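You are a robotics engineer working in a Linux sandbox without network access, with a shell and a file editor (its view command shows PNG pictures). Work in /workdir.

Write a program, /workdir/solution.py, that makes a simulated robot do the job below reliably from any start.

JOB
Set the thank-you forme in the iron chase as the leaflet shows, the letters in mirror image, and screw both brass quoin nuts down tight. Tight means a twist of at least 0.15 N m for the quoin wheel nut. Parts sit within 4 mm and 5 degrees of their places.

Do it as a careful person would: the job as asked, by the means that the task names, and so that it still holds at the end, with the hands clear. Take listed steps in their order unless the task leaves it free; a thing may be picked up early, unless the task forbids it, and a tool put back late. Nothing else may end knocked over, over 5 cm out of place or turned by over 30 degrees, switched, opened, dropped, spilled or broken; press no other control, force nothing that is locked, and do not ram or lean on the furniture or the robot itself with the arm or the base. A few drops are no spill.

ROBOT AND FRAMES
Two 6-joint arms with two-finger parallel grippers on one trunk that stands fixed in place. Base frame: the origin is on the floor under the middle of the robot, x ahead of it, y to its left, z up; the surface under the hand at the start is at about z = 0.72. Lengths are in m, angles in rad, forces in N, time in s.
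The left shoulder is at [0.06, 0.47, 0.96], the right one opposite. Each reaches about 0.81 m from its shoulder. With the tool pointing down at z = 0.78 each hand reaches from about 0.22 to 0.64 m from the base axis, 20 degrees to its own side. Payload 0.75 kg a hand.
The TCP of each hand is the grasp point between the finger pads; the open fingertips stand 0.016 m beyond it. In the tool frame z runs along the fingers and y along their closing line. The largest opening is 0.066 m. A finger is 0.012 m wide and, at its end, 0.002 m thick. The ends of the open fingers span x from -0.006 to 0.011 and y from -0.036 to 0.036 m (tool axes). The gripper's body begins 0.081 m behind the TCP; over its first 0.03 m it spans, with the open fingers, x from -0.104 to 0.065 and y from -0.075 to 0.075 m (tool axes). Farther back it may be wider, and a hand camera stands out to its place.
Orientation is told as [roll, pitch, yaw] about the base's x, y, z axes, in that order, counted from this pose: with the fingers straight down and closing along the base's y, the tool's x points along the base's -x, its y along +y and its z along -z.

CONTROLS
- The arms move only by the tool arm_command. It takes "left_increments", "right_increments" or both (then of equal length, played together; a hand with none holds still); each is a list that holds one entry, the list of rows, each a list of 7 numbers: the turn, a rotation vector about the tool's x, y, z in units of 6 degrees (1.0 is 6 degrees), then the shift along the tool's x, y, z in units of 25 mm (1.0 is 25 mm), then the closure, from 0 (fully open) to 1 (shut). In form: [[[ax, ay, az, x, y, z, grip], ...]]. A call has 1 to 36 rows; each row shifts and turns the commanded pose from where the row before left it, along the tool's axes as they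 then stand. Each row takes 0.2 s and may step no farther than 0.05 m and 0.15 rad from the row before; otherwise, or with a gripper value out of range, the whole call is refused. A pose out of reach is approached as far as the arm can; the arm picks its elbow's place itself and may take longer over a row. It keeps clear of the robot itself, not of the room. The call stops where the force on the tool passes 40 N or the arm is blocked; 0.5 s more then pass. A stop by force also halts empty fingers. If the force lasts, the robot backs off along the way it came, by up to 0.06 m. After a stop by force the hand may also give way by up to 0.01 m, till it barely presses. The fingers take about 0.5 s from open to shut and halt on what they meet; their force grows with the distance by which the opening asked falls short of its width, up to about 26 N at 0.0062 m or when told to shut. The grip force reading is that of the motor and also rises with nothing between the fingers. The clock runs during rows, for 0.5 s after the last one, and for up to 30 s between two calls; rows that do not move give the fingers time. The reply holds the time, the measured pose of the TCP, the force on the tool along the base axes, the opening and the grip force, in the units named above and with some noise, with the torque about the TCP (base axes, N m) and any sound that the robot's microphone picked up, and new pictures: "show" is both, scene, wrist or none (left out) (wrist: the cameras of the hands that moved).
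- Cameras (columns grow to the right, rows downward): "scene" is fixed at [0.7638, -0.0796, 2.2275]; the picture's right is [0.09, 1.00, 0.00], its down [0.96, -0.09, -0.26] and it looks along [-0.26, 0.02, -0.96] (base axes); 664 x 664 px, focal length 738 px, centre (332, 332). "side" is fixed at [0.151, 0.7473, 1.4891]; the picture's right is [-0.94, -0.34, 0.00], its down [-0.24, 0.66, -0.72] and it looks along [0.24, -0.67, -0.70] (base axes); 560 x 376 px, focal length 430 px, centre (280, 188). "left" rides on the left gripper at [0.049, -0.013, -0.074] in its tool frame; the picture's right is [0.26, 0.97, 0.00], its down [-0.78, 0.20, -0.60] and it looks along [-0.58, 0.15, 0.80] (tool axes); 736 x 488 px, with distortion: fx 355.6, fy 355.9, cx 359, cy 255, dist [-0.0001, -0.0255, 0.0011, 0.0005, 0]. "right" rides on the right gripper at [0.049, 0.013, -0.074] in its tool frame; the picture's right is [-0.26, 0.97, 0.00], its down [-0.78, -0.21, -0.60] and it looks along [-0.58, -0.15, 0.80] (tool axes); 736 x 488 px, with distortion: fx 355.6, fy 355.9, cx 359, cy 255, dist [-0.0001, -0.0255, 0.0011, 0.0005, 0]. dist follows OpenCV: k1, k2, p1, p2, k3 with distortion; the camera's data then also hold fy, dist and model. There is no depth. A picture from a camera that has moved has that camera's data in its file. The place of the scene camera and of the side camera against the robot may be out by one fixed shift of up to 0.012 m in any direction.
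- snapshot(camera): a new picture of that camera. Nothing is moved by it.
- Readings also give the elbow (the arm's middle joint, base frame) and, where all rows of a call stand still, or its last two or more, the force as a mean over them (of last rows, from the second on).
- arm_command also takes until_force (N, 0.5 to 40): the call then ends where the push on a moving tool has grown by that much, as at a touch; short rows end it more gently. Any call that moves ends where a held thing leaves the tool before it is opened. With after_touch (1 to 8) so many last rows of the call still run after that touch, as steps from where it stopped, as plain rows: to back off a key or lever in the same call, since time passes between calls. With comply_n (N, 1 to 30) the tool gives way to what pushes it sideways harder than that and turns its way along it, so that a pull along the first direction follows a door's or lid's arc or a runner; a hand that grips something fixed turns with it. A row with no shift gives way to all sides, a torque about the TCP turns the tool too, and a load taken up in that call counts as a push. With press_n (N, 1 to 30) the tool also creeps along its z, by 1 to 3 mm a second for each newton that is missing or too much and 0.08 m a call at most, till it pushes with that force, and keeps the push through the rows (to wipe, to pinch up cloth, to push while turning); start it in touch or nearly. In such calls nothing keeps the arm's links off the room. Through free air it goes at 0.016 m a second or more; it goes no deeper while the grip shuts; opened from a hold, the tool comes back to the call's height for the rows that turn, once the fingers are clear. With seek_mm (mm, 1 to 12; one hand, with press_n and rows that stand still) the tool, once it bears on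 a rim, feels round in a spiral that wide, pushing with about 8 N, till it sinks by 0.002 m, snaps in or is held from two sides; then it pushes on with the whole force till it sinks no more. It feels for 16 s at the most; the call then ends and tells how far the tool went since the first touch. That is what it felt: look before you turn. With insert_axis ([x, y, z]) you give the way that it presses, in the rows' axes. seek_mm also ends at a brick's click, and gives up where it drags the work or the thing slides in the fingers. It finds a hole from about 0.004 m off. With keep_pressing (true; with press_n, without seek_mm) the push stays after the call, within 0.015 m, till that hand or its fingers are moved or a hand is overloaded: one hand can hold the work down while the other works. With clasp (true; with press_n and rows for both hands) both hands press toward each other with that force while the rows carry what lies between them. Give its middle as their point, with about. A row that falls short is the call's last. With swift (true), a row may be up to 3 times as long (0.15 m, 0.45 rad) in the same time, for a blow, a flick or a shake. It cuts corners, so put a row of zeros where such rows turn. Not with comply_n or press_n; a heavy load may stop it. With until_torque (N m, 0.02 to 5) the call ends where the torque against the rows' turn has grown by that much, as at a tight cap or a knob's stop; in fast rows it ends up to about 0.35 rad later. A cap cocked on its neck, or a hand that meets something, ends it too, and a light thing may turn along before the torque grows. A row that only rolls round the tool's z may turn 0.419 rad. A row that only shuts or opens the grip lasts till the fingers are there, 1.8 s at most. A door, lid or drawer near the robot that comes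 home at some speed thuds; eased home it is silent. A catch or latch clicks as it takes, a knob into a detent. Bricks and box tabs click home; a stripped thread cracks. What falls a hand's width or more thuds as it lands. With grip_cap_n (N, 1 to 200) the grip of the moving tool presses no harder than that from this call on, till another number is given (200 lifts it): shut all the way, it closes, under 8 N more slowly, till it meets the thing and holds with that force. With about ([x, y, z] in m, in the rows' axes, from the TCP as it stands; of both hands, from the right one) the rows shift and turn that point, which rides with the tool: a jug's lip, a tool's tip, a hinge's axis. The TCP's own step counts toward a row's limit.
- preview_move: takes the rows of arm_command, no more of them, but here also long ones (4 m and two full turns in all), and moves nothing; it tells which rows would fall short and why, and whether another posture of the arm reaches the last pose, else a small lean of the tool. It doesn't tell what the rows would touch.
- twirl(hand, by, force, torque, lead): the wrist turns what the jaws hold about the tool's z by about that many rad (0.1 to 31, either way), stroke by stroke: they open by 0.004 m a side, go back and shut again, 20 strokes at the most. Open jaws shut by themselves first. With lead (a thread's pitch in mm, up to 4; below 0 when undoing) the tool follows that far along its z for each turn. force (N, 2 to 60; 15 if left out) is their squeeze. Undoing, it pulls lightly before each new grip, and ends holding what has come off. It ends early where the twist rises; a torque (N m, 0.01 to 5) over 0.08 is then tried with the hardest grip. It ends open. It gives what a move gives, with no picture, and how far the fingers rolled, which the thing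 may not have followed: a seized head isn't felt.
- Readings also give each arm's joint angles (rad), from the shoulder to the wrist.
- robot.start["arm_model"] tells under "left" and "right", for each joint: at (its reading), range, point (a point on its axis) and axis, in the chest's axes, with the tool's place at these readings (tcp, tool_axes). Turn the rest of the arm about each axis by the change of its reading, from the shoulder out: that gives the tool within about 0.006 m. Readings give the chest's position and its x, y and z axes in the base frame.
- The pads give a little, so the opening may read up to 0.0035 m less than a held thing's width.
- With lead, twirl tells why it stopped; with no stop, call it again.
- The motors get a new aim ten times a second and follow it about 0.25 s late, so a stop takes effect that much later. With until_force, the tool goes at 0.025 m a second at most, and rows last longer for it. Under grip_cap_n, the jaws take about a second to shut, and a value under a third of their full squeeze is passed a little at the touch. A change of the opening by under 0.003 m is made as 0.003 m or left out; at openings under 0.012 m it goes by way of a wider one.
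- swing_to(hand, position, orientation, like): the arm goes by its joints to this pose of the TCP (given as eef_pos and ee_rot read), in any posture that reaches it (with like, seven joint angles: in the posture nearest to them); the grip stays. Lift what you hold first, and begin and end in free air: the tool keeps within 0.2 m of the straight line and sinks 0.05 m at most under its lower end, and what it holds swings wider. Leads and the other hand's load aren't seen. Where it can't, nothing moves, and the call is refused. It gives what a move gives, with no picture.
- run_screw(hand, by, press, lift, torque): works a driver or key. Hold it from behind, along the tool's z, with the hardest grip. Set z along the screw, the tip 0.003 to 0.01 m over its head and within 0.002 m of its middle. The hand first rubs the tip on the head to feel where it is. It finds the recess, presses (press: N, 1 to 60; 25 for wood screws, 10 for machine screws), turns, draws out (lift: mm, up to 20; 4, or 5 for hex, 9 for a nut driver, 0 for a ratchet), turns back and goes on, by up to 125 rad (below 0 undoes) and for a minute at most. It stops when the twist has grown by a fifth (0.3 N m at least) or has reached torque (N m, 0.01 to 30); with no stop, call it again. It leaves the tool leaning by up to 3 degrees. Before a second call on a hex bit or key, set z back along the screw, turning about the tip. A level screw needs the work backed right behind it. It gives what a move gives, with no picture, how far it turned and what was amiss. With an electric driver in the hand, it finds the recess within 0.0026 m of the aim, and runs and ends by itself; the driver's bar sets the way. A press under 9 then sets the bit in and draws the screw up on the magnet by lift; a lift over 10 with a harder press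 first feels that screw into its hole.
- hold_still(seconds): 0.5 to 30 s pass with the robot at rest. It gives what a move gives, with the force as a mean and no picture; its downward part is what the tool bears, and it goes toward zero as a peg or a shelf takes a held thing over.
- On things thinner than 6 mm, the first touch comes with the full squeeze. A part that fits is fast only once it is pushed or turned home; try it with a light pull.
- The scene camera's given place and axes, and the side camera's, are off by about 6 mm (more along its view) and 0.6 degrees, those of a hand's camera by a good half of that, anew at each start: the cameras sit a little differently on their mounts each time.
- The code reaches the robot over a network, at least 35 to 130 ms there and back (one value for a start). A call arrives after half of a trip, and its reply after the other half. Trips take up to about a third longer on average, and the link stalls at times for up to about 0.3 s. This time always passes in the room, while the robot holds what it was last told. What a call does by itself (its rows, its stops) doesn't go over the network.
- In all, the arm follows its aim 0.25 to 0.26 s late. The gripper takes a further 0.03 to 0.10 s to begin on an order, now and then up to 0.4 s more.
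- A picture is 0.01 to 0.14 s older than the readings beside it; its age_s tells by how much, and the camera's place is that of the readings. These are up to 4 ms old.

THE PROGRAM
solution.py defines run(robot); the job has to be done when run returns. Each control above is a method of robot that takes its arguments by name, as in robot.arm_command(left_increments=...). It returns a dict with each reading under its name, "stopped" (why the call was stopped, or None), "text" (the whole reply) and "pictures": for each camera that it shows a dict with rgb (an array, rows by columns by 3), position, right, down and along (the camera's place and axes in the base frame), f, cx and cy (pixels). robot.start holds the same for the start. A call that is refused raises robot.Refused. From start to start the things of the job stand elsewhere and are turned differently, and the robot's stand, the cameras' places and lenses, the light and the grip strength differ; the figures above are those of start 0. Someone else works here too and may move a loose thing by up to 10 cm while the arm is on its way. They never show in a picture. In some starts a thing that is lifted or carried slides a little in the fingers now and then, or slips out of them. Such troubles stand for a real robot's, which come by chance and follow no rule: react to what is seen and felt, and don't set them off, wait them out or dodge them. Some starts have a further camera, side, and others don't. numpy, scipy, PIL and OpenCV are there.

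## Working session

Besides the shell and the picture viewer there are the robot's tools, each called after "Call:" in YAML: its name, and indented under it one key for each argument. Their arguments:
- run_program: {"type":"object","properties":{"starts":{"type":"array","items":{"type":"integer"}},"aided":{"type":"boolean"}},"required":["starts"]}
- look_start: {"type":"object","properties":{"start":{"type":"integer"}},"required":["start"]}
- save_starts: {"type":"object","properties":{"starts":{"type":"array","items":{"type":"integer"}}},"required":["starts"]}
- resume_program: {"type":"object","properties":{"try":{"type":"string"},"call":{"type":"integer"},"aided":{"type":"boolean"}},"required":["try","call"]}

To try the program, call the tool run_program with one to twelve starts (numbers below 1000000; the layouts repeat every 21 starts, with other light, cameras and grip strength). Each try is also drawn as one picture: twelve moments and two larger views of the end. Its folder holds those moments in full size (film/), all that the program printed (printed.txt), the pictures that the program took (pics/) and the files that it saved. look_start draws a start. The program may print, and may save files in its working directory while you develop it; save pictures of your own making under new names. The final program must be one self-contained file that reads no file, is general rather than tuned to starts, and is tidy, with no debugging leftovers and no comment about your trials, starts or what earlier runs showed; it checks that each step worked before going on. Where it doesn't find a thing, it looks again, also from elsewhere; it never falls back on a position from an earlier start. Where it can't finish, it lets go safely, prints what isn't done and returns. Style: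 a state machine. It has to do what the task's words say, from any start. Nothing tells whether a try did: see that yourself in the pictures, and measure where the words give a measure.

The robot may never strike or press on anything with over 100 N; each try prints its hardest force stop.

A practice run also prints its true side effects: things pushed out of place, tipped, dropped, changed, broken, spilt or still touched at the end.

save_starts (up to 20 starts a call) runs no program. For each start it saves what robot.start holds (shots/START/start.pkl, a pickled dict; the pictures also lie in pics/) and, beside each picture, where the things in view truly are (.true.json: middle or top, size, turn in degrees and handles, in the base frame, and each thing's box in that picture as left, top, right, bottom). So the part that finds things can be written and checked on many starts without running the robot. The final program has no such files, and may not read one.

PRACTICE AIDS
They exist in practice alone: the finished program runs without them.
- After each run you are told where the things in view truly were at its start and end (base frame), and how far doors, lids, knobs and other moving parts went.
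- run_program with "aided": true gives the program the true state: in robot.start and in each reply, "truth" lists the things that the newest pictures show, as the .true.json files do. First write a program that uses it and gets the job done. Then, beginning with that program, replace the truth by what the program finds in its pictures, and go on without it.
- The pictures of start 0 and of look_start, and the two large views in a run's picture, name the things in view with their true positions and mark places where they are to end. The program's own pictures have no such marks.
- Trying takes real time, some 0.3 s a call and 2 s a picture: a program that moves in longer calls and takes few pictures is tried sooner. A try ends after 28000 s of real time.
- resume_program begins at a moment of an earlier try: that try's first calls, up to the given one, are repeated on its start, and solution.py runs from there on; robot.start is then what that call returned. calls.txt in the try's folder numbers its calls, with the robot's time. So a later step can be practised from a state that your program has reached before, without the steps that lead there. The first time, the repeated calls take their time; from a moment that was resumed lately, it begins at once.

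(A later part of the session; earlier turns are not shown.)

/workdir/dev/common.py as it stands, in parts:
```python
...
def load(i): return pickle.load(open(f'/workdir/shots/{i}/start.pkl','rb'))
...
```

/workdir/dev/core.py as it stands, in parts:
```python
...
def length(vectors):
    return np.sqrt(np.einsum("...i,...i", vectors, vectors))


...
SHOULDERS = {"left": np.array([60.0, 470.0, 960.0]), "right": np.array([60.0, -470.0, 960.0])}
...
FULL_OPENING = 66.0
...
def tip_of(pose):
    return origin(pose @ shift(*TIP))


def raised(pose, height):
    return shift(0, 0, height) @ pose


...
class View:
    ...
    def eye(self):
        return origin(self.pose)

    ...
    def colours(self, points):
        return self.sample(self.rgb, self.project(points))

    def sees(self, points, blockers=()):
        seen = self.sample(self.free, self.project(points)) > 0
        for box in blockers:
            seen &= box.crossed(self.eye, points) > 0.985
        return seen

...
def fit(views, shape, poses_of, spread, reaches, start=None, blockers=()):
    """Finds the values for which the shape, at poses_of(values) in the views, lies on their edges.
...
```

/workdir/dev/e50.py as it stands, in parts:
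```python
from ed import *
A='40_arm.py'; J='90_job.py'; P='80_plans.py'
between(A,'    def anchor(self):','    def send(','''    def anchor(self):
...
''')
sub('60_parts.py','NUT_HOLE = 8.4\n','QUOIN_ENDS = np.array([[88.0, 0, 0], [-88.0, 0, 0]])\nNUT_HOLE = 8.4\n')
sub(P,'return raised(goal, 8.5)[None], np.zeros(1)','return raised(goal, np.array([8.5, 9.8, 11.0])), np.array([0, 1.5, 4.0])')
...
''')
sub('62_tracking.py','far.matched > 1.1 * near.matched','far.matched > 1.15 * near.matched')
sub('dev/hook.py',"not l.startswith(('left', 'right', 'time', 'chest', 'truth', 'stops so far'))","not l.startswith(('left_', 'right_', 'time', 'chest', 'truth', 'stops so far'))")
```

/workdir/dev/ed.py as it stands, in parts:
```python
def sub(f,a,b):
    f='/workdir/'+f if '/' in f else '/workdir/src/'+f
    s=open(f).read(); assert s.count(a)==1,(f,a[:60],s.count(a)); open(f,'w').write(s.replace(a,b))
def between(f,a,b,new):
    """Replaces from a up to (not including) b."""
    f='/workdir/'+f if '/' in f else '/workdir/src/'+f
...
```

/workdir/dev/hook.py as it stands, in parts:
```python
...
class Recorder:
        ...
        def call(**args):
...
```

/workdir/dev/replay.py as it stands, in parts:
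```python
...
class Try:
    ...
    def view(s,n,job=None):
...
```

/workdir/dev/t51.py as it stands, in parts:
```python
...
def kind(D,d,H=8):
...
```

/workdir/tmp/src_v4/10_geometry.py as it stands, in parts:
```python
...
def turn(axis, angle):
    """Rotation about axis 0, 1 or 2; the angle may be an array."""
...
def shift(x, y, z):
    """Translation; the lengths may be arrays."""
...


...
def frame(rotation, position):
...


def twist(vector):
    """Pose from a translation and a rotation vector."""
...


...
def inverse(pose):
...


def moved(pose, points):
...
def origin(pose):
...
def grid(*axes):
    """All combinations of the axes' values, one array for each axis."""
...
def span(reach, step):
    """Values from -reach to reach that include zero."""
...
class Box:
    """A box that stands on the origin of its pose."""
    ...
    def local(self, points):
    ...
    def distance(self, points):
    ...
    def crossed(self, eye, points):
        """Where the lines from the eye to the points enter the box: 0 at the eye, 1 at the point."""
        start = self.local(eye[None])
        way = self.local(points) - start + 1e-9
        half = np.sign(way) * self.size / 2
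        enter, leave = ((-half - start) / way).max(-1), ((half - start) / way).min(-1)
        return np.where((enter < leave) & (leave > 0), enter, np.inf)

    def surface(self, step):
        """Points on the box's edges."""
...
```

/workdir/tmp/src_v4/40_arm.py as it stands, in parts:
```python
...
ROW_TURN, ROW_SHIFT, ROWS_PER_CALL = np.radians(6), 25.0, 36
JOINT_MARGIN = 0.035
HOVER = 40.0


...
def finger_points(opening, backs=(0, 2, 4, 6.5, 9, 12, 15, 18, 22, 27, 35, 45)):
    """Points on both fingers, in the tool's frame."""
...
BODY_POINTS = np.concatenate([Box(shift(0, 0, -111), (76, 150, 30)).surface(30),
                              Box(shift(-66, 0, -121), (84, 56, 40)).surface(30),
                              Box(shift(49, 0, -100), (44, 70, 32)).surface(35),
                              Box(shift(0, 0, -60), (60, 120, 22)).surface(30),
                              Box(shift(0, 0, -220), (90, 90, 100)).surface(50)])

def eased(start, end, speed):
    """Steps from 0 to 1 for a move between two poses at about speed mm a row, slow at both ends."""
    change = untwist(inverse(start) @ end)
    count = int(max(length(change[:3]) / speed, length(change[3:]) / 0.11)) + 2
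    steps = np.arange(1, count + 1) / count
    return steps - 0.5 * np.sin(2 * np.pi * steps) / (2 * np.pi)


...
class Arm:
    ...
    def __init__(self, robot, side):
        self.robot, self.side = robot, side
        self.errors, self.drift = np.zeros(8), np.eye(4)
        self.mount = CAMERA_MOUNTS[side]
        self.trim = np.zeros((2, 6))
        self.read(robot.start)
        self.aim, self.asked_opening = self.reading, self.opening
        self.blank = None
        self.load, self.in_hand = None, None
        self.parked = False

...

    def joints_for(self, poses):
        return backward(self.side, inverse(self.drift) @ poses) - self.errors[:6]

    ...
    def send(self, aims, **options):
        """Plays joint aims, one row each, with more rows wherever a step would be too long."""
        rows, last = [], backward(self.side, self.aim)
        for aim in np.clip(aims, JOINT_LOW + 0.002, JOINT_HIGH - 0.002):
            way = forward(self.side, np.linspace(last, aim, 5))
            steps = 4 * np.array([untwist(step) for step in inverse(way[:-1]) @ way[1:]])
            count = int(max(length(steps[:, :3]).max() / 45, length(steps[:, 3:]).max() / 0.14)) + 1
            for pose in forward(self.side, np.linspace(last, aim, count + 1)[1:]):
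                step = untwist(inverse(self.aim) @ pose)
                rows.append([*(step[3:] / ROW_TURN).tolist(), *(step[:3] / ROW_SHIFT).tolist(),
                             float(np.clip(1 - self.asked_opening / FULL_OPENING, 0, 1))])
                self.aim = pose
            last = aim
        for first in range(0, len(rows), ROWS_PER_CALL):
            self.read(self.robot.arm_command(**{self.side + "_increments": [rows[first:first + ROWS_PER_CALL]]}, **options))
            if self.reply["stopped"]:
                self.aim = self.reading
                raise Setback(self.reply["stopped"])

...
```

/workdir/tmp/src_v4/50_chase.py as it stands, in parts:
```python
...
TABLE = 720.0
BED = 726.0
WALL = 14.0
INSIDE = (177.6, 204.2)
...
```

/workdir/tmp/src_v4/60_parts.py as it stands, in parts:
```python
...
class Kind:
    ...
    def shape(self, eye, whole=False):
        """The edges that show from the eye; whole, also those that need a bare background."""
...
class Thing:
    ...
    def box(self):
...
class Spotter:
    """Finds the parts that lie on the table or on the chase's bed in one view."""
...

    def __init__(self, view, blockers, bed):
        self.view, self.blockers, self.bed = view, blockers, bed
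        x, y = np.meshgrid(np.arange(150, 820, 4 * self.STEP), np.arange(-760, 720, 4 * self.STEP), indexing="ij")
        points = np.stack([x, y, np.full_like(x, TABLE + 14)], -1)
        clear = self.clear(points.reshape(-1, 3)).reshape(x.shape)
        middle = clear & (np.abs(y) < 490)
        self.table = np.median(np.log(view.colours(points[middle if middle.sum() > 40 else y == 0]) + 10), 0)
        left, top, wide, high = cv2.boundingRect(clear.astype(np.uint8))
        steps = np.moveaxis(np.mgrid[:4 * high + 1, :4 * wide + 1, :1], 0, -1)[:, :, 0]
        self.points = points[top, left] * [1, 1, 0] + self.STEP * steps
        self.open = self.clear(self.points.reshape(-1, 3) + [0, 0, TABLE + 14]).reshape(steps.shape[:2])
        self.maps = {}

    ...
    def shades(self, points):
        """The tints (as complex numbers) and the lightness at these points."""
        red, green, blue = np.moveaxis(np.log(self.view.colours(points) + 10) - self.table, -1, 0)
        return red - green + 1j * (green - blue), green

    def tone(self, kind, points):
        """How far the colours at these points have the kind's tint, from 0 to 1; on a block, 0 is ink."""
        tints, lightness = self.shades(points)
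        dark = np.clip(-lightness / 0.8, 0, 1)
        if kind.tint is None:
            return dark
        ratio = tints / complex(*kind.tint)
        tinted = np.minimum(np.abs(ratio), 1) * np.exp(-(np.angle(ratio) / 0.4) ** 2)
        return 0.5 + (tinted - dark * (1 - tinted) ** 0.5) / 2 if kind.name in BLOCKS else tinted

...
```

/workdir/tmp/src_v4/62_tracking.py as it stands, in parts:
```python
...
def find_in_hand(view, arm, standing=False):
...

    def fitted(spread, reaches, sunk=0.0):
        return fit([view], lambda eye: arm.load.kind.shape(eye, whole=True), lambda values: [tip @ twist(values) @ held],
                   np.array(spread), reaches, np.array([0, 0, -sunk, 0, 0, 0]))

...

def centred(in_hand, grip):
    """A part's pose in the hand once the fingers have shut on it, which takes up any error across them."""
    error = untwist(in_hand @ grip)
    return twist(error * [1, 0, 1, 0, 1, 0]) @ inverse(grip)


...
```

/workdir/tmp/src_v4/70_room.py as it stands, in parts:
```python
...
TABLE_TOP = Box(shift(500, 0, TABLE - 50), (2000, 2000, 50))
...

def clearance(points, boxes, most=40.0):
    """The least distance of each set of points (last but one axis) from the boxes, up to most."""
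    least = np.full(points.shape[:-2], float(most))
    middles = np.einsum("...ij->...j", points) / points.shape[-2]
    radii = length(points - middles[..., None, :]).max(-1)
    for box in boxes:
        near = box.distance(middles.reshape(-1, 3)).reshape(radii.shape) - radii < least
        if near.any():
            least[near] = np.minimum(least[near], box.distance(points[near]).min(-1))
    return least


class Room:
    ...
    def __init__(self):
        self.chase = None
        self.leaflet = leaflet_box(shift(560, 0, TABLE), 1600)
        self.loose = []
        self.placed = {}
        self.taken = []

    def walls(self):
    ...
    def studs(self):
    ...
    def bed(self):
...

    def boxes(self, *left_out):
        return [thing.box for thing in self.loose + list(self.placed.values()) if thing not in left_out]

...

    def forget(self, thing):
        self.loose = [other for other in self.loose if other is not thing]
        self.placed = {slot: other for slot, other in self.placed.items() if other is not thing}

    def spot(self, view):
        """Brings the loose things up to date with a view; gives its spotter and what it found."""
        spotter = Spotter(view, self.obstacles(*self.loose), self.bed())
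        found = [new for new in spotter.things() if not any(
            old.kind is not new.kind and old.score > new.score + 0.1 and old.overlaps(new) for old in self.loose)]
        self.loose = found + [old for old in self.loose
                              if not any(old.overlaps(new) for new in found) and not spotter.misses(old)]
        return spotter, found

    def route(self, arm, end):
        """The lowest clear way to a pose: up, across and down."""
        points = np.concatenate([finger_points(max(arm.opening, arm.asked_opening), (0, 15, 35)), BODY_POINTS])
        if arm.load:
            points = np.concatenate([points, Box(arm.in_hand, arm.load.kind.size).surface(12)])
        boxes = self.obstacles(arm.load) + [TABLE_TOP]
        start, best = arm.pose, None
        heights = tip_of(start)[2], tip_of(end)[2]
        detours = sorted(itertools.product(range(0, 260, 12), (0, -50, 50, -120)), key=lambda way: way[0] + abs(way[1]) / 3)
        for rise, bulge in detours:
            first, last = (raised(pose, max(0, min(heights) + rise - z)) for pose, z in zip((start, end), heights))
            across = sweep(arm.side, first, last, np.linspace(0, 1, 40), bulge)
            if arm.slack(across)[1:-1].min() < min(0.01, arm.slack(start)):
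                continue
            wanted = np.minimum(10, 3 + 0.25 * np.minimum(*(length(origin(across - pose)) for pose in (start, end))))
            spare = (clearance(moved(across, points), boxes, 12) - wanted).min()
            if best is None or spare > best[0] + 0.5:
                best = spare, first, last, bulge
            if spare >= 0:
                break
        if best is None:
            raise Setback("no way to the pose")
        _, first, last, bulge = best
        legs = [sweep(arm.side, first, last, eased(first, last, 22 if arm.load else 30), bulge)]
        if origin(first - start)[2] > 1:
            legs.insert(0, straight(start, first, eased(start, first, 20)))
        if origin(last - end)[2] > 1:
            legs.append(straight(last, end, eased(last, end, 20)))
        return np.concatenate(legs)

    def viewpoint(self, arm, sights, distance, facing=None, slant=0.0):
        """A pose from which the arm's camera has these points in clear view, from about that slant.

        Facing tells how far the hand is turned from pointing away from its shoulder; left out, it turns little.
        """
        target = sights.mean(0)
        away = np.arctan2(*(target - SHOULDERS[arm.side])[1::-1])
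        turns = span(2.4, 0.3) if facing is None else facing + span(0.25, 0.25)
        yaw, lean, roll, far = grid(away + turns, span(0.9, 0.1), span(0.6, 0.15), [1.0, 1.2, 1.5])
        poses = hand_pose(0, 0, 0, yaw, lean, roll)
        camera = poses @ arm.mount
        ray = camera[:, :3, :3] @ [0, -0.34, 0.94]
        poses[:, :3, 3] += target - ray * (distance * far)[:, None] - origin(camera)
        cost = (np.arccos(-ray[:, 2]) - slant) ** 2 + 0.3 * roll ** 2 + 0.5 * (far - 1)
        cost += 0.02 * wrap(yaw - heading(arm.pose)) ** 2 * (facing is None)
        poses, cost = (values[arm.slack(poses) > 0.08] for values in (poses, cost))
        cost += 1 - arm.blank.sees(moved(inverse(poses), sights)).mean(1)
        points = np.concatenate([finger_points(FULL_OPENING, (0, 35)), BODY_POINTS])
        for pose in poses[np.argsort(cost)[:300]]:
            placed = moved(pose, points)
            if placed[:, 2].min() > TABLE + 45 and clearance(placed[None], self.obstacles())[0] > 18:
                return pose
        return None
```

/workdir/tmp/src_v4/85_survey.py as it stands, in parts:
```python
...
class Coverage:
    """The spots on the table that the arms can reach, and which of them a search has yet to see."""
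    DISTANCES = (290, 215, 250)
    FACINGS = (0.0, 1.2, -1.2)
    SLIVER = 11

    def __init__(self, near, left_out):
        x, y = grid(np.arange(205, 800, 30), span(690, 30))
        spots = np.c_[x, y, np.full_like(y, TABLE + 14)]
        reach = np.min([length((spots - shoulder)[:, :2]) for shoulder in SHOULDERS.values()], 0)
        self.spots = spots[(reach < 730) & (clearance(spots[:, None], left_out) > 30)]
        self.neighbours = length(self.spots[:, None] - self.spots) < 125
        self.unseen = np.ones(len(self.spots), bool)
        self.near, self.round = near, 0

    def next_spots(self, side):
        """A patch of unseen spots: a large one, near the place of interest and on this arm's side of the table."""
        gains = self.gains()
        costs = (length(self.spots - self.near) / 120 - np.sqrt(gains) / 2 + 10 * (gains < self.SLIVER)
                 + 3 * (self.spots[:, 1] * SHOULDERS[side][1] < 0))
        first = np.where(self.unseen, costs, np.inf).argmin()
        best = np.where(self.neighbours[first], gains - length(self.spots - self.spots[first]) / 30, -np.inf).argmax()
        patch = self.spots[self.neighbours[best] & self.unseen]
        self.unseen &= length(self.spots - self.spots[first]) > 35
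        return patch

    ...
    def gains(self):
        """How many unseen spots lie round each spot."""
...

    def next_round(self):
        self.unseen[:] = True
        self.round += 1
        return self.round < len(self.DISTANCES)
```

Call:
run_program:
  starts: [3]
  aided: true

```text
start 3: the program ran to its end; ended at 19 s after 92 calls; force stops 0; side effects: none; picture: runs/019_start3/film.png
truly, at the start (base frame, m): wood letter o block middle [0.357, 0.397, 0.732], turned -16.0 degrees; wood letter t block middle [0.562, 0.378, 0.732], turned 121.0 degrees; wood heart ornament middle [0.281, 0.2, 0.732], turned -127.0 degrees; wood letter n block middle [0.38, 0.318, 0.732], turned -64.0 degrees; wood letter u block middle [0.246, 0.37, 0.732], turned 139.0 degrees; wood letter k block middle [0.479, 0.408, 0.732], turned -114.0 degrees; wood letter a block middle [0.392, 0.589, 0.732], turned 129.0 degrees; wood heart ornament middle [0.584, 0.479, 0.732], turned -11.0 degrees; wood letter h block middle [0.624, 0.355, 0.732], turned 88.0 degrees; wood letter y block middle [0.271, 0.462, 0.732], turned -113.0 degrees; wide furniture block middle [0.401, -0.117, 0.727], turned -8.0 degrees; wide furniture block middle [0.289, 0.006, 0.727], turned 38.0 degrees; narrow furniture block middle [0.301, -0.39, 0.727], turned 53.0 degrees; narrow furniture block middle [0.686, -0.339, 0.727], turned 108.0 degrees; reglet strip middle [0.409, -0.255, 0.727], turned -51.0 degrees; quoin bar middle [0.597, -0.042, 0.727], turned -167.0 degrees
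truly, at the end (base frame, m): wood letter o block middle [0.357, 0.397, 0.732], turned -16.0 degrees; wood letter t block middle [0.562, 0.378, 0.732], turned 121.0 degrees; wood heart ornament middle [0.281, 0.2, 0.732], turned -127.0 degrees; wood letter n block middle [0.38, 0.318, 0.732], turned -64.0 degrees; wood letter u block middle [0.246, 0.37, 0.732], turned 139.0 degrees; wood letter k block middle [0.479, 0.408, 0.732], turned -114.0 degrees; wood letter a block middle [0.392, 0.589, 0.732], turned 129.0 degrees; wood heart ornament middle [0.584, 0.479, 0.732], turned -11.0 degrees; wood letter h block middle [0.624, 0.355, 0.732], turned 88.0 degrees; wood letter y block middle [0.271, 0.462, 0.732], turned -113.0 degrees; wide furniture block middle [0.401, -0.117, 0.727], turned -8.0 degrees; wide furniture block middle [0.289, 0.006, 0.727], turned 38.0 degrees; narrow furniture block middle [0.301, -0.39, 0.727], turned 53.0 degrees; narrow furniture block middle [0.686, -0.339, 0.727], turned 108.0 degrees; reglet strip middle [0.409, -0.255, 0.727], turned -51.0 degrees; quoin bar middle [0.597, -0.042, 0.727], turned -167.0 degrees
t x 290  my clr there 80 ik to 120 my zero 170
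150 0 camlow25 z [-0.4  0.  -0.9] first short x 185 body my clr there -5 ik to 120 my zero 205
150 0 camlow35 z [-0.6  0.  -0.8] first short x 165 body my clr there -3 ik to 120 my zero 185
150 0 camlow45 z [-0.7  0.  -0.7] first short x 150 body my clr there -8 ik to 120 my zero 170
150 0 roll25 z [-0.4  0.  -0.9] first short x 200 body my clr there -8 ik to 120 my zero 210
150 0 roll40 z [-0.6  0.  -0.8] first short x 190 body my clr there 2 ik to 120 my zero 190
150 0 rollB40 z [-0.6 -0.  -0.8] first short x 190 body my clr there 2 ik to 120 my zero 190
150 0 diag35 z [-0.4 -0.4 -0.8] first short x 205 body my clr there -10 ik to 120 my zero 215
150 0 diag44 z [-0.5 -0.5 -0.7] first short x 195 body my clr there -12 ik to 120 my zero 210
150 0 diaglow40 z [-0.5 -0.4 -0.8] first short x 195 body my clr there -12 ik to 120 my zero 210
150 0 along35 z [ 0.  -0.6 -0.8] first short x 250 body my clr there -2 ik to 145 my zero 255
150 44 down cam out z [ 0.  0. -1.] first short x 235 body my clr there -10 ik to 120 my zero 245
150 44 down cam in z [-0.  0. -1.] first short x 290  my clr there 2 ik to 120 my zero 290
150 44 down side z [ 0.  0. -1.] first short x 250 body my clr there -2 ik to 120 my zero 255
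150 44 camtop25 z [-0.4  0.  -0.9] first short x 290  my clr there 59 ik to 120 my zero 185
150 44 camtop35 z [-0.6  0.  -0.8] first short x 290  my clr there 80 ik to 120 my zero 175
150 44 camtop44 z [-0.7  0.  -0.7] first short x 290  my clr there 80 ik to 120 my zero 170
150 44 camlow25 z [-0.4  0.  -0.9] first short x 185 body my clr there -5 ik to 120 my zero 205
150 44 camlow35 z [-0.6  0.  -0.8] first short x 165 body my clr there -3 ik to 120 my zero 185
150 44 camlow45 z [-0.7  0.  -0.7] first short x 150 body my clr there -8 ik to 120 my zero 170
150 44 roll25 z [-0.4  0.  -0.9] first short x 200 body my clr there -8 ik to 120 my zero 210
150 44 roll40 z [-0.6  0.  -0.8] first short x 190 body my clr there 1 ik to 120 my zero 190
150 44 rollB40 z [-0.6 -0.  -0.8] first short x 190 body my clr there 1 ik to 120 my zero 190
150 44 diag35 z [-0.4 -0.4 -0.8] first short x 205 body my clr there -10 ik to 120 my zero 215
150 44 diag44 z [-0.5 -0.5 -0.7] first short x 195 body my clr there -12 ik to 120 my zero 210
150 44 diaglow40 z [-0.5 -0.4 -0.8] first short x 195 body my clr there -12 ik to 120 my zero 210
150 44 along35 z [ 0.  -0.6 -0.8] first short x 250 body my clr there -2 ik to 145 my zero 255
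```

```bash
cd /workdir/runs/019_start3; grep -v '^[0-9]* 44 ' printed.txt | cut -c1-330 | head -60
```

```text
left hand would fall short: row 12, 13, 14, 15, 16, 17, 18, 19, 20, 21, 22, 23, 24, 25, 26, 27, 28, 29, 30, 31, 32, 33, 34, 35 (row 12: the arm would meet the robot's body; short by 0.005 m and 0.0 rad; no clear posture reaches the last pose from here)
470 0 down cam out z [ 0.  0. -1.] first short x 235 body my clr there -10 ik to 245 my zero 245
470 0 down cam in no reach
left hand would fall short: row 9, 10, 11, 12, 13, 14, 15, 16, 17, 18, 19, 20, 21, 22, 23, 24, 25, 26, 27, 28, 29, 30, 31, 32, 33, 34, 35 (row 9: the arm would meet the robot's body; short by 0.003 m and 0.0 rad; no clear posture reaches the last pose from here)
470 0 down side z [ 0.  0. -1.] first short x 250 body my clr there -2 ik to 250 my zero 255
470 0 camtop25 no reach
470 0 camtop35 no reach
470 0 camtop44 no reach
470 0 camlow25 z [-0.4  0.  -0.9] first short x 185 body my clr there -5 ik to 120 my zero 205
470 0 camlow35 z [-0.6  0.  -0.8] first short x 165 body my clr there -3 ik to 120 my zero 185
470 0 camlow45 z [-0.7  0.  -0.7] first short x 150 body my clr there -8 ik to 120 my zero 170
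470 0 roll25 z [-0.4  0.  -0.9] first short x 205 body my clr there -3 ik to 120 my zero 210
470 0 roll40 z [-0.6  0.  -0.8] first short x 190 body my clr there 2 ik to 120 my zero 190
470 0 rollB40 z [-0.6 -0.  -0.8] first short x 190 body my clr there 2 ik to 120 my zero 190
470 0 diag35 z [-0.4 -0.4 -0.8] first short x 205 body my clr there -10 ik to 195 my zero 215
470 0 diag44 z [-0.5 -0.5 -0.7] first short x 195 body my clr there -12 ik to 210 my zero 210
470 0 diaglow40 z [-0.5 -0.4 -0.8] first short x 195 body my clr there -12 ik to 120 my zero 210
470 0 along35 z [ 0.  -0.6 -0.8] first short x 250 body my clr there -2 ik to 120 my zero 255
370 0 down cam out z [ 0.  0. -1.] first short x 235 body my clr there -10 ik to 220 my zero 245
370 0 down cam in z [-0.  0. -1.] first short x 290  my clr there 2 ik to 225 my zero 290
370 0 down side z [ 0.  0. -1.] first short x 250 body my clr there -2 ik to 225 my zero 255
370 0 camtop25 z [-0.4  0.  -0.9] first short x 290  my clr there 59 ik to 120 my zero 195
370 0 camtop35 z [-0.6  0.  -0.8] first short x 290  my clr there 80 ik to 140 my zero 175
370 0 camtop44 z [-0.7  0.  -0.7] first short x 290  my clr there 80 ik to 165 my zero 170
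370 0 camlow25 z [-0.4  0.  -0.9] first short x 185 body my clr there -5 ik to 120 my zero 205
370 0 camlow35 z [-0.6  0.  -0.8] first short x 165 body my clr there -3 ik to 120 my zero 185
370 0 camlow45 z [-0.7  0.  -0.7] first short x 150 body my clr there -8 ik to 120 my zero 170
370 0 roll25 z [-0.4  0.  -0.9] first short x 200 body my clr there -8 ik to 120 my zero 210
370 0 roll40 z [-0.6  0.  -0.8] first short x 190 body my clr there 2 ik to 120 my zero 190
370 0 rollB40 z [-0.6 -0.  -0.8] first short x 190 body my clr there 2 ik to 120 my zero 190
370 0 diag35 z [-0.4 -0.4 -0.8] first short x 205 body my clr there -10 ik to 120 my zero 215
370 0 diag44 z [-0.5 -0.5 -0.7] first short x 195 body my clr there -12 ik to 120 my zero 210
370 0 diaglow40 z [-0.5 -0.4 -0.8] first short x 195 body my clr there -12 ik to 120 my zero 210
370 0 along35 z [ 0.  -0.6 -0.8] first short x 250 body my clr there -2 ik to 120 my zero 255
150 0 down cam out z [ 0.  0. -1.] first short x 235 body my clr there -10 ik to 120 my zero 245
150 0 down cam in z [-0.  0. -1.] first short x 290  my clr there 2 ik to 120 my zero 290
150 0 down side z [ 0.  0. -1.] first short x 250 body my clr there -2 ik to 120 my zero 255
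150 0 camtop25 z [-0.4  0.  -0.9] first short x 290  my clr there 59 ik to 120 my zero 185
150 0 camtop35 z [-0.6  0.  -0.8] first short x 290  my clr there 80 ik to 120 my zero 175
150 0 camtop44 z [-0.7  0.  -0.7] first short x 290  my clr there 80 ik to 120 my zero 170
150 0 camlow25 z [-0.4  0.  -0.9] first short x 185 body my clr there -5 ik to 120 my zero 205
150 0 camlow35 z [-0.6  0.  -0.8] first short x 165 body my clr there -3 ik to 120 my zero 185
150 0 camlow45 z [-0.7  0.  -0.7] first short x 150 body my clr there -8 ik to 120 my zero 170
150 0 roll25 z [-0.4  0.  -0.9] first short x 200 body my clr there -8 ik to 120 my zero 210
150 0 roll40 z [-0.6  0.  -0.8] first short x 190 body my clr there 2 ik to 120 my zero 190
150 0 rollB40 z [-0.6 -0.  -0.8] first short x 190 body my clr there 2 ik to 120 my zero 190
150 0 diag35 z [-0.4 -0.4 -0.8] first short x 205 body my clr there -10 ik to 120 my zero 215
150 0 diag44 z [-0.5 -0.5 -0.7] first short x 195 body my clr there -12 ik to 120 my zero 210
150 0 diaglow40 z [-0.5 -0.4 -0.8] first short x 195 body my clr there -12 ik to 120 my zero 210
150 0 along35 z [ 0.  -0.6 -0.8] first short x 250 body my clr there -2 ik to 145 my zero 255
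```

```bash
cd /workdir/runs; grep -H '^!!' 01[0-7]_*/log.txt | grep -E "left the tool|not where|slip" | sed 's/\/log.txt:!!//' | cut -c1-120 | awk '{k=$1" "$3" "$4" "$5" "$6" "$7" "$8; if(k!=p)print; p=k}' | head -50; cd ../dev; cat > t71.py <<'E'
"""In-hand changes by the truth: pose of the held thing relative to the hand, call by call."""
from replay import *
from core import *
for run in sys.argv[1:]:
    T=Try(run); st=[(x[0],x[1]) for x in T.states]; held={}; out=[]; nh=0
    for n,(name,args,rep) in enumerate(T.cs):
        if not isinstance(rep,dict) or not rep.get('truth'): continue
        for side in ('left','right'):
            if side+'_eef_pos' not in rep: continue
            p=np.array(rep[side+'_eef_pos'])*1000; R=Rotation.from_euler('xyz',rep[side+'_ee_rot']).as_matrix()
            t=min(rep['truth'],key=lambda t:length(np.array(t['centre'])*1000-p)); c=np.array(t['centre'])*1000
            if rep[side+'_gripper_force']>12 and rep[side+'_grip_width']>.008 and length(c-p)<90 and abs(rep[side+'_grip_width']*1000-23.3)>1.2:
                rel=R.T@(c-p); h=(t['foot_top_z'][1]-t['foot_top_z'][0])*1000
                if side in held and held[side][0]==t['name']:
                    d=rel-held[side][1]
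                    if length(d)>2.2 or abs(h-held[side][2])>8: out.append('#%d %s %s +%.0fs d%s h%+.0f'%(n,[x[1] for x in st if x[0]<n][-1],t['name'][:13],rep['time_s']-held[side][3],d.round(0),h-held[side][2]))
                    held[side]=t['name'],rel,h,held[side][3]
                else: held[side]=t['name'],rel,h,rep['time_s']; nh+=1
            else: held.pop(side,None)
    print(run,nh,' | '.join(o for o in out if 'quoin' not in o and 'grasp' not in o or 'grasp' in o and 'h+0' not in o)[:900])
E
python t71.py $(cd ../runs; ls -d 018_*)
```

```text
012_start10 #73 end: stopped in row 4 (right hand): the held thing left the tool; the commanded pose is now the measured
016_start10 #79 carry: stopped in row 9 (right hand): the held thing left the tool; the commanded pose is now the measur
016_start10 #81 recover: the quoin is not where it was
016_start12 #303 screw: stopped in row 28 (left hand): the held thing left the tool; the commanded pose is now the measu
016_start19 #390 screw: stopped in row 21 (right hand): the held thing left the tool; the commanded pose is now the meas
016_start19 #436 screw: stopped in row 20 (right hand): the held thing left the tool; the commanded pose is now the meas
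016_start3 #277 screw: stopped in row 21 (left hand): the held thing left the tool; the commanded pose is now the measur
016_start3 #318 screw: stopped in row 13 (left hand): the held thing left the tool; the commanded pose is now the measur
016_start3 #354 screw: stopped in row 30 (left hand): the held thing left the tool; the commanded pose is now the measur
016_start3 #363 screw: stopped in row 16 (left hand): the held thing left the tool; the commanded pose is now the measur
016_start5 #312 screw: stopped in row 16 (left hand): the held thing left the tool; the commanded pose is now the measur
016_start5 #322 screw: stopped in row 31 (left hand): the held thing left the tool; the commanded pose is now the measur
016_start7 #507 screw: stopped in row 25 (right hand): the held thing left the tool; the commanded pose is now the measu
016_start7 #543 screw: stopped in row 29 (right hand): the held thing left the tool; the commanded pose is now the measu
017_start0 #198 recover: stopped in row 5 (left hand): the held thing left the tool; the commanded pose is now the measu
017_start0 #200 recover: the nut is not where it was
017_start0 #216 carry: stopped in row 13 (left hand): the held thing left the tool; the commanded pose is now the measur
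017_start0 #218 recover: the nut is not where it was
017_start1 #191 recover: the nut is not where it was
017_start10 #2564 screw: stopped in row 5 (right hand): the held thing left the tool; the commanded pose is now the meas
017_start13 #849 carry: stopped in row 9 (right hand): the held thing left the tool; the commanded pose is now the measu
017_start13 #851 recover: the narrow furniture is not where it was
017_start2 #813 grasp: stopped in row 6 (right hand): the held thing left the tool; the commanded pose is now the measur
017_start2 #815 recover: the wide furniture is not where it was
017_start6 #964 start_nut: stopped in row 5 (left hand): the held thing left the tool; the commanded pose is now the mea
017_start6 #966 recover: the nut is not where it was
017_start8 #711 inspect: the heart is not where it was
018_start0 28 #139 carry narrow furnit +9s d[1. 5. 1.] h+1 | #184 carry wide furnitur +8s d[ 2. -1. -2.] h+0 | #227 carry wood letter k +7s d[-3. -3. -3.] h-1 | #288 carry wood letter n +7s d[-0.  4.  0.] h+1 | #321 carry wood letter a +12s d[-1. -2. -1.] h+1 | #341 carry wood letter a +12s d[12.  3. -2.] h+1 | #402 carry wood letter h +7s d[-2. -2. -1.] h+0 | #445 carry wood letter t +9s d[-2.  1. -1.] h+1 | #448 stage wood letter t +13s d[ 0. -1. -3.] h+0 | #467 carry wood letter t +7s d[ 3.  2. -4.] h+1 | #509 carry reglet strip +14s d[ 3. -3.  1.] h+0 | #542 carry wood heart or +12s d[ 2. -2.  2.] h+0 | #586 carry wood letter u +12s d[14.  1. -1.] h+0 | #631 carry wood letter o +8s d[-10.   5.   4.] h+0 | #693 carry wood letter y +7s d[ 2. -3. -1.] h+0 | #737 carry wood heart or +12s d[-3. -2. -0.] h+1 | #757 carry wood heart or +10s d[12. -5. -1.] h+0 | #800 carry wood heart or +2s d[-1. -8. -0.]
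018_start1 26 #210 carry wood letter k +10s d[ 0. -2. -1.] h+1 | #286 carry wood letter a +9s d[ 0. -3. -2.] h+0 | #306 carry wood letter a +7s d[ 1. -2.  0.] h-1 | #350 carry wood letter h +12s d[-4.  0. -1.] h+1 | #412 carry wood letter t +8s d[2. 0. 1.] h+0 | #487 carry wood heart or +9s d[ 3.  0. -1.] h+1 | #531 carry wood letter u +12s d[ 3. -4.  1.] h+1 | #615 carry wood letter y +12s d[-4.  3. -1.] h+1 | #678 carry wood heart or +12s d[-3.  0. -2.] h+0 | #698 carry wood heart or +8s d[-2.  2.  1.] h+0 | #742 set_down wood heart or +2s d[-1. -1. 24.] h+0 | #810 carry wide furnitur +1s d[-16. -15.  -2.] h+0
018_start12 3 #112 carry narrow furnit +11s d[ 7. -7. -1.] h+0 | #172 carry wide furnitur +8s d[-11.  -5.  -4.] h+0
018_start14 28 #106 carry narrow furnit +9s d[ 3. -7.  2.] h+1 | #153 carry wide furnitur +10s d[-6.  4. -2.] h+2 | #200 carry wood letter k +9s d[-2.  4. -3.] h+0 | #248 carry wood letter n +7s d[ 5.  0. -1.] h+0 | #290 carry wood letter a +10s d[ 4.  1. -5.] h-1 | #344 carry wood letter h +12s d[ 3. -2. -5.] h+0 | #364 carry wood letter h +7s d[ 1.  2. -2.] h+1 | #430 carry wood letter t +8s d[-7.  6. -1.] h+0 | #512 carry wood heart or +7s d[-3.  1. -5.] h+1 | #553 carry wood letter u +11s d[-1.  1. -4.] h+0 | #600 carry wood letter o +10s d[-4.  2. -7.] h+0 | #642 carry wood letter y +11s d[11.  2. -0.] h+0 | #689 carry wood heart or +7s d[ 1. -0. -2.] h+1 | #710 carry wood heart or +7s d[-1.  5. -0.] h+0 | #748 carry wide furnitur +7s d[-4.  0.  1.] h+1 | #785 carry narrow furnit +11s d[-1.  4. -3.] h+4 | #789 set_down wood heart or +3s d[ 3. -3.  4.] h+0 | #791 set_down wood heart or +6s d[-2.  0
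018_start15 23 #138 carry narrow furnit +8s d[ 0. -3. -0.] h+0 | #240 carry wide furnitur +7s d[ 2. -0.  2.] h+1 | #289 carry wood letter k +12s d[-2.  1. -1.] h-1 | #334 carry wood letter n +8s d[-2. -3. -6.] h+0 | #339 set_down wood letter n +15s d[-2.  0. -2.] h+0 | #379 carry wood letter a +12s d[ 2. -2.  0.] h-1 | #399 carry wood letter a +8s d[ 1.  4. -4.] h+0 | #459 carry wood letter h +8s d[-3.  1. -2.] h+0 | #546 carry reglet strip +7s d[ 2.  0. -0.] h+11 | #549 set_down reglet strip +10s d[-0.  0.  1.] h-10 | #592 carry wood heart or +8s d[ 0. -4.  2.] h-1 | #635 carry wood letter u +8s d[ 1. -4.  3.] h-1 | #678 carry wood letter o +8s d[ 4. -0.  3.] h+0 | #742 carry wood letter y +8s d[0. 3. 1.] h+0 | #801 carry wood heart or +10s d[1. 3. 2.] h+1 | #878 set_down wood heart or +3s d[ 2. -2.  4.] h+0 | #880 set_down wood heart or +5s d[-2.  1.  3.] h+0 | #881 set_down wood heart or +7s d[ 2.  
018_start16 1 #114 grasp narrow furnit +3s d[1. 2. 1.] h+1 | #116 carry narrow furnit +9s d[-0.  6. -4.] h+1
018_start17 6 #118 carry narrow furnit +11s d[-2. -7.  2.] h+4 | #165 carry wide furnitur +11s d[-4. -8. -5.] h+1 | #207 carry wood letter k +8s d[-2.  3. -6.] h+1 | #249 carry wood letter n +8s d[ 0.  1. -2.] h+0 | #341 carry wood letter h +11s d[ 1. -3. -3.] h+1
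018_start3 14 #112 carry narrow furnit +8s d[-3. -1.  2.] h+2 | #131 carry narrow furnit +8s d[ 6. -2. -0.] h+3 | #177 carry wide furnitur +10s d[ -6. -11.   5.] h+3 | #196 carry wide furnitur +8s d[-3. -2. -1.] h+0 | #234 carry wood letter k +7s d[1. 3. 0.] h+0 | #311 carry wood letter a +11s d[2. 1. 1.] h+0 | #358 carry wood letter h +8s d[ 3. -3.  0.] h+0 | #403 carry wood letter t +12s d[-5.  3.  0.] h-1 | #446 carry wood letter t +1s d[-2.  1. -1.] h+0 | #448 set_down wood letter t +3s d[ 9. -3.  7.] h+0 | #450 set_down wood letter t +5s d[-5.  0. -4.] h+0 | #452 set_down wood letter t +9s d[18. -2. 23.] h+0 | #494 carry wood heart or +6s d[ 2. -2. -0.] h+1 | #533 carry wood letter u +10s d[ 4. -4. -1.] h+1 | #571 carry wood letter o +8s d[-4. -0.  0.] h+0
018_start4 20 #360 carry wood letter h +8s d[-1. -3.  0.] h+0 | #550 carry wood letter u +9s d[ 4. -1. -1.] h-1 | #591 carry wood letter o +12s d[-3. -2. -0.] h+1 | #702 carry wood heart or +12s d[5. 1. 0.] h+1 | #750 set_down wood heart or +3s d[ 0. -2.  8.] h+0 | #752 set_down wood heart or +5s d[ 3. -2. -3.] h+0 | #754 set_down wood heart or +8s d[-1.  1. 25.] h+0 | #793 set_down narrow furnit +16s d[-0. -1. -1.] h+8
018_start5 20 #119 carry narrow furnit +9s d[-0.  2.  1.] h+2 | #188 carry wide furnitur +12s d[ 2.  1. 16.] h+90 | #191 stage wide furnitur +16s d[-2.  1. -3.] h-23 | #195 carry wide furnitur +25s d[ 1. -1.  5.] h+22 | #198 stage wide furnitur +29s d[-2.  1.  1.] h-19 | #205 stage wide furnitur +44s d[-1.  3.  0.] h-66 | #424 carry wood letter h +8s d[ 1.  2. -1.] h-1 | #464 carry wood letter t +10s d[ 1.  4. -7.] h+1 | #508 carry reglet strip +7s d[-1.  1. -2.] h+11 | #511 set_down reglet strip +10s d[ 0.  0. -1.] h-12 | #594 carry wood letter u +11s d[-4. -1. -1.] h+0 | #635 carry wood letter o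 +8s d[ 1.  4. -2.] h-1 | #676 carry wood letter y +10s d[ 4.  4. -4.] h+1 | #722 carry wood heart or +10s d[ 1. -2. -1.] h+2 | #776 set_down wood heart or +3s d[ 1. -1.  9.] h+0 | #777 set_down wood heart or +5s d[-0. -0. 24.] h+0 | #862 carry wide furnitur +1s d[ -6. -19.   3.] h+0
018_start7 22 #114 carry narrow furnit +9s d[-2.  5. -1.] h+1 | #158 carry wide furnitur +11s d[-2.  3. -5.] h+37 | #161 set_down wide furnitur +13s d[2. 0. 2.] h-12 | #162 set_down wide furnitur +16s d[3. 0. 5.] h-28 | #198 grasp wood letter k +3s d[-2.  1. -1.] h+1 | #200 carry wood letter k +11s d[-16.  -1.   5.] h+1 | #242 carry wood letter n +8s d[-5.  6. -4.] h+0 | #283 carry wood letter a +10s d[-4.  5.  1.] h-1 | #302 carry wood letter a +8s d[ 2.  3. -0.] h+1 | #306 set_down wood letter a +12s d[-1.  0. -3.] h+2 | #335 carry wood letter h +9s d[-11.  -5.   1.] h+0 | #354 carry wood letter h +9s d[ 5. -2.  0.] h+0 | #416 carry wood letter t +10s d[6. 0. 1.] h+0 | #455 carry reglet strip +9s d[ 2.  1. -1.] h+2 | #497 carry wood heart or +8s d[ 4. -3. -1.] h+0 | #528 carry wood letter u +9s d[ 9. -5.  2.] h+1 | #570 carry wood letter o +7s d[-1. -2.  0.] h+1 | #617 carry wood letter y +10s d[-1.
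018_start8 21 #116 grasp narrow furnit +3s d[-0.  3. -0.] h+1 | #118 carry narrow furnit +10s d[ 6.  7. -3.] h+0 | #162 carry wide furnitur +8s d[5. 2. 2.] h+1 | #203 carry wood letter k +12s d[-2.  4. -4.] h+1 | #247 carry wood letter n +7s d[-1.  3. -1.] h+1 | #287 carry wood letter a +9s d[-2.  1. -3.] h+0 | #326 carry wood letter h +10s d[-1. -3. -3.] h+1 | #449 carry reglet strip +12s d[2. 4. 4.] h+0 | #497 carry wood heart or +7s d[-1. -2.  0.] h+1 | #536 carry wood letter u +12s d[-1.  2. -3.] h+0 | #582 carry wood letter o +10s d[1. 4. 2.] h+0 | #628 carry wood letter y +7s d[-1.  2. -2.] h-1 | #677 grasp wood heart or +3s d[-2. -1. -2.] h+6 | #679 carry wood heart or +10s d[-14.   1.  -5.] h+17 | #682 stage wood heart or +15s d[8. 1. 1.] h-9 | #717 carry wood heart or +10s d[ 1.  2. -1.] h+1 | #737 carry wood heart or +8s d[ 3. -0.  0.] h+1 | #780 set_down wood heart or +3s d[ 2. -2.  8.] h+0
```

```bash
cd /workdir/dev; cat > e51.py <<'E'
from ed import *
# geometry: several eyes at once
sub('10_geometry.py','''        """Where the lines from the eye to the points enter the box: 0 at the eye, 1 at the point."""
        start = self.local(eye[None])''','''        """Where the lines from each eye to the points enter the box: 0 at the eye, 1 at the point."""
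        start = self.local(eye[..., None, :])''')
# arm
sub('40_arm.py','''        self.blank = None
''','''        self.blank = self.table_colour = None
''')
sub('40_arm.py','''    def joints_for(self, poses):''','''    def extent(self):
        """Points on the hand and on its load, in the tool's frame."""
        points = hand_points(max(self.opening, self.asked_opening))
        return np.concatenate([points, Box(self.in_hand, self.load.kind.size).surface(12)]) if self.load else points

    def joints_for(self, poses):''')
sub('40_arm.py','''def eased(start''','''def hand_points(opening):
    return np.concatenate([finger_points(opening, (0, 15, 35, 48)), BODY_POINTS])


def eased(start''')
sub('40_arm.py','''            count = int(max(length(steps[:, :3]).max() / 45, length(steps[:, 3:]).max() / 0.14)) + 1
''','''            count = int(max(length(steps[:, :3]).max() / 45, length(steps[:, 3:]).max() / 0.14,
                            abs(aim[2] - last[2]) / 0.06 * (aim[2] < STRETCHED))) + 1
''')
sub('40_arm.py','''JOINT_MARGIN = 0.035
''','''JOINT_MARGIN = 0.035
STRETCHED = 1.1
''')
# spotter
between('60_parts.py','    def __init__(self, view, blockers, bed):','        left, top, wide, high','''    def __init__(self, view, blockers, bed, edge):
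        self.view, self.blockers, self.bed = view, blockers, bed
        x, y = np.meshgrid(np.arange(126, 820, 4 * self.STEP), np.arange(-780, 740, 4 * self.STEP), indexing="ij")
        points = np.stack([x, y, np.full_like(x, TABLE + 14)], -1)
        clear = self.clear(points.reshape(-1, 3)).reshape(x.shape)
        middle = clear & (y > edge) & (y < SURE_TABLE)
        if middle.sum() > 100:
            view.arm.table_colour = np.median(np.log(view.colours(points[middle]) + 10), 0)
''')
sub('60_parts.py','np.log(self.view.colours(points) + 10) - self.table,','np.log(self.view.colours(points) + 10) - self.view.arm.table_colour,')
sub('60_parts.py','''    def tone(self, kind, points):''','''    def table_edge(self, known):
        """How far to the right the bare table shows, going on from its known edge."""
        tints, lightness = self.shades(self.points + [0, 0, TABLE])
        bare = self.open & (np.abs(tints) < 0.1) & (np.abs(lightness) < 0.6)
        strips = self.points[0, :, 1]
        other = strips[(strips < known) & (bare.sum(0) < np.maximum(25, self.open.sum(0) / 4))]
        return min(known, other.max(initial=strips[0])) if strips[-1] > known else known

    def tone(self, kind, points):''')
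sub('50_chase.py','''BED = 726.0
''','''SURE_TABLE = 470.0
BED = 726.0
''')
sub('40_arm.py','''        self.blank = self.table_colour = None
''','''        self.blank, self.table_colour = None, np.full(3, np.log(130))
''')
# tracking
between('62_tracking.py','    def fitted(spread','def centred','''    def fitted(spread, reaches, sunk=0.0, pivot=0.0):
        return fit([view], lambda eye: arm.load.kind.shape(eye, whole=True),
                   lambda values: [tip @ turn(1, pivot) @ twist(values) @ held],
                   np.array(spread), reaches, np.array([0, 0, -sunk, 0, 0, 0]))

    def best(fits):
        return max(fits, key=lambda found: found.matched)

    if standing:
        near = fitted([1.5, 0.5, 0.3, 0.005, 0.005, 0.015], (8, 5, 4, 4))
    else:
        near = best(fitted([0.2, 0.3, 1.5, 0.005, 0.03, 0.008], (5, 4, 4), sunk) for sunk in (0, 2.5, 5))
    pivots = [0.0] if standing or near.share > 0.7 else span(0.75, 0.15)
    far = best(fitted([2, 0.7, 1.5, 0.015, 0.04, 0.02], (22, 15, 10, 7, 5, 4), pivot=pivot) for pivot in pivots)
    return far if far.matched > 1.15 * near.matched else near


''')
# room
between('70_room.py','STAND = ','\n\ndef clearance','''STAND_FRONT = 177.0
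STAND = [Box(shift(STAND_FRONT - 200, 0, 766), (400, 1400, 72))] + [Box(shift(x, y, 830), (150, 150, 190))
                                                                  for x, y, _ in SHOULDERS.values()]
UNDER_STAND = Box(shift(STAND_FRONT - 200, 0, 700), (400, 1400, 138))
''')
sub('70_room.py','''        self.loose = []
        self.placed = {}
        self.taken = []
''','''        self.edge = -SURE_TABLE
        self.loose = []
        self.placed = {}
        self.taken = []
        self.tried = []
''')
between('70_room.py','    def boxes(self','    def forget','''    def counter(self):
        """The counter beside the table's right edge, and the trays on it."""
        return [Box(shift(700, self.edge - gap - 200, TABLE), (1000, 400, high)) for gap, high in ((8, 72), (38, 108))]

    def on_bed(self, thing):
        return self.bed().distance(origin(thing.pose)[None])[0] < 1

    def boxes(self, *left_out):
        return [thing.box for thing in self.loose + list(self.placed.values()) if thing not in left_out]

    def blockers(self, *left_out):
        """What may hide a thing."""
        return STAND + [self.leaflet] + ([] if self.chase is None else self.walls() + self.studs()) + self.boxes(*left_out)

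    def obstacles(self, *left_out):
        """What a part has to keep clear of."""
        return self.blockers(*left_out) + self.counter()

    def hazards(self, *left_out):
        """What a hand that comes from above has to keep clear of."""
        return self.obstacles(*left_out) + [self.bed(), UNDER_STAND]

    def distrust(self, hands):
        """A cost for hand poses that are much like those that have failed."""
        return sum(6 * np.exp(-(length(tip_of(hands) - tip_of(tried)) / 30) ** 2
                              - 10 * (3 - (hands[..., :3, :3] * tried[:3, :3]).sum((-1, -2)))) for tried in self.tried)

''')
sub('70_room.py','''        spotter = Spotter(view, self.obstacles(*self.loose), self.bed())
''','''        spotter = Spotter(view, self.blockers(*self.loose), self.bed(), self.edge)
''')
sub('70_room.py','''        return spotter, found
''','''        self.edge = min([spotter.table_edge(self.edge)]
                        + [thing.box.surface(50)[:, 1].min() for thing in found if thing.score > 0.6])
        return spotter, found
''')
between('70_room.py','        """The lowest clear way','        heights =','''        """The lowest clear way to a pose: up, across and down. On its way a stretched arm may dip."""
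        points, boxes = arm.extent(), self.obstacles(arm.load) + [TABLE_TOP]
        start, best = arm.pose, None
        haste = min(1, length(origin(end - start)[:2]) / 80)
''')
sub('70_room.py','''            spare = (clearance(moved(across, points), boxes, 12) - wanted).min()
''','''            dips = haste * np.interp(arm.joints_for(across)[:, 2], [0.7, 1.5], [20, 6])
            spare = (clearance(moved(raised(across, -dips), points), boxes, 12) - wanted).min()
''')
sub('70_room.py','''        cost += 1 - arm.blank.sees(moved(inverse(poses), sights)).mean(1)
        points = np.concatenate([finger_points(FULL_OPENING, (0, 35)), BODY_POINTS])
        for pose in poses[np.argsort(cost)[:300]]:
            placed = moved(pose, points)
''','''        cost += 1 - arm.blank.sees(moved(inverse(poses), sights)).mean(1)
        cost += 3 * (STAND[0].crossed(origin(poses @ arm.mount), sights) < 1).mean(1)
        for pose in poses[np.argsort(cost)[:300]]:
            placed = moved(pose, hand_points(FULL_OPENING))
''')
# survey
between('85_survey.py','        x, y = grid(np.arange(205','        self.neighbours','''        x, y = grid(np.r_[150, np.arange(205, 800, 30)], span(690, 30))
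        spots = np.c_[x, y, np.full_like(y, TABLE + 14)]
        reach = np.min([length((spots - shoulder)[:, :2]) for shoulder in SHOULDERS.values()], 0)
        self.spots = spots[(reach < 730) & (clearance(spots[:, None], left_out) > 30)
                           & ((x > STAND_FRONT) | (length(spots - near) < self.NEAR))]
''')
sub('85_survey.py','''    SLIVER = 11
''','''    SLIVER = 11
    NEAR = 140
''')
between('85_survey.py','        gains = self.gains()','        first =','''        gains, far = self.gains(), length(self.spots - self.near)
        costs = (far / 120 - np.sqrt(gains) / 2 + 10 * (gains < self.SLIVER) * (far > self.NEAR)
                 + 3 * (self.spots[:, 1] * SHOULDERS[side][1] < 0))
''')
between('85_survey.py','    def next_round',None,'''    def goes_on(self, rounds):
        """Whether there is more to see in so many rounds over the table."""
        if not self.unseen.any() and self.round + 1 < rounds:
            self.unseen[:] = True
            self.round += 1
        return self.unseen.any() and self.round < rounds
''')
E
python e51.py; grep -n "obstacles" ../src/*.py | cut -c1-170
```

```text
../src/70_room.py:60:    def obstacles(self, *left_out):
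../src/70_room.py:66:        return self.obstacles(*left_out) + [self.bed(), UNDER_STAND]
../src/70_room.py:90:        points, boxes = arm.extent(), self.obstacles(arm.load) + [TABLE_TOP]
../src/70_room.py:137:            if placed[:, 2].min() > TABLE + 45 and clearance(placed[None], self.obstacles())[0] > 18:
../src/80_plans.py:76:    spare = clearance(moved(room.chase, points), room.obstacles(thing), 5)
../src/80_plans.py:89:    total, others = np.full(strains.shape, np.inf), room.obstacles(thing)
../src/80_plans.py:103:    boxes = room.obstacles(thing) + room.taken + [room.bed()]
../src/80_plans.py:131:    grips, others = grips_for(thing.kind), room.obstacles(thing)
../src/80_plans.py:178:    costs[clearance(moved(spots @ grip, BODY_POINTS), room.obstacles(thing), 10) < 8] = np.inf
../src/80_plans.py:224:        fingers, others = finger_points(opening, LOW_FINGERS), room.obstacles(thing)
../src/80_plans.py:246:    fingers, others = finger_points(NUT_OPENING, LOW_FINGERS), room.obstacles(nut)
../src/90_job.py:96:        found = max((find_near(view, Thing(self.thing.kind, pose), reach, self.room.obstacles(self.thing))
../src/90_job.py:240:        found = find_near(arm.look(), thing, 7, self.room.obstacles(thing))
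```

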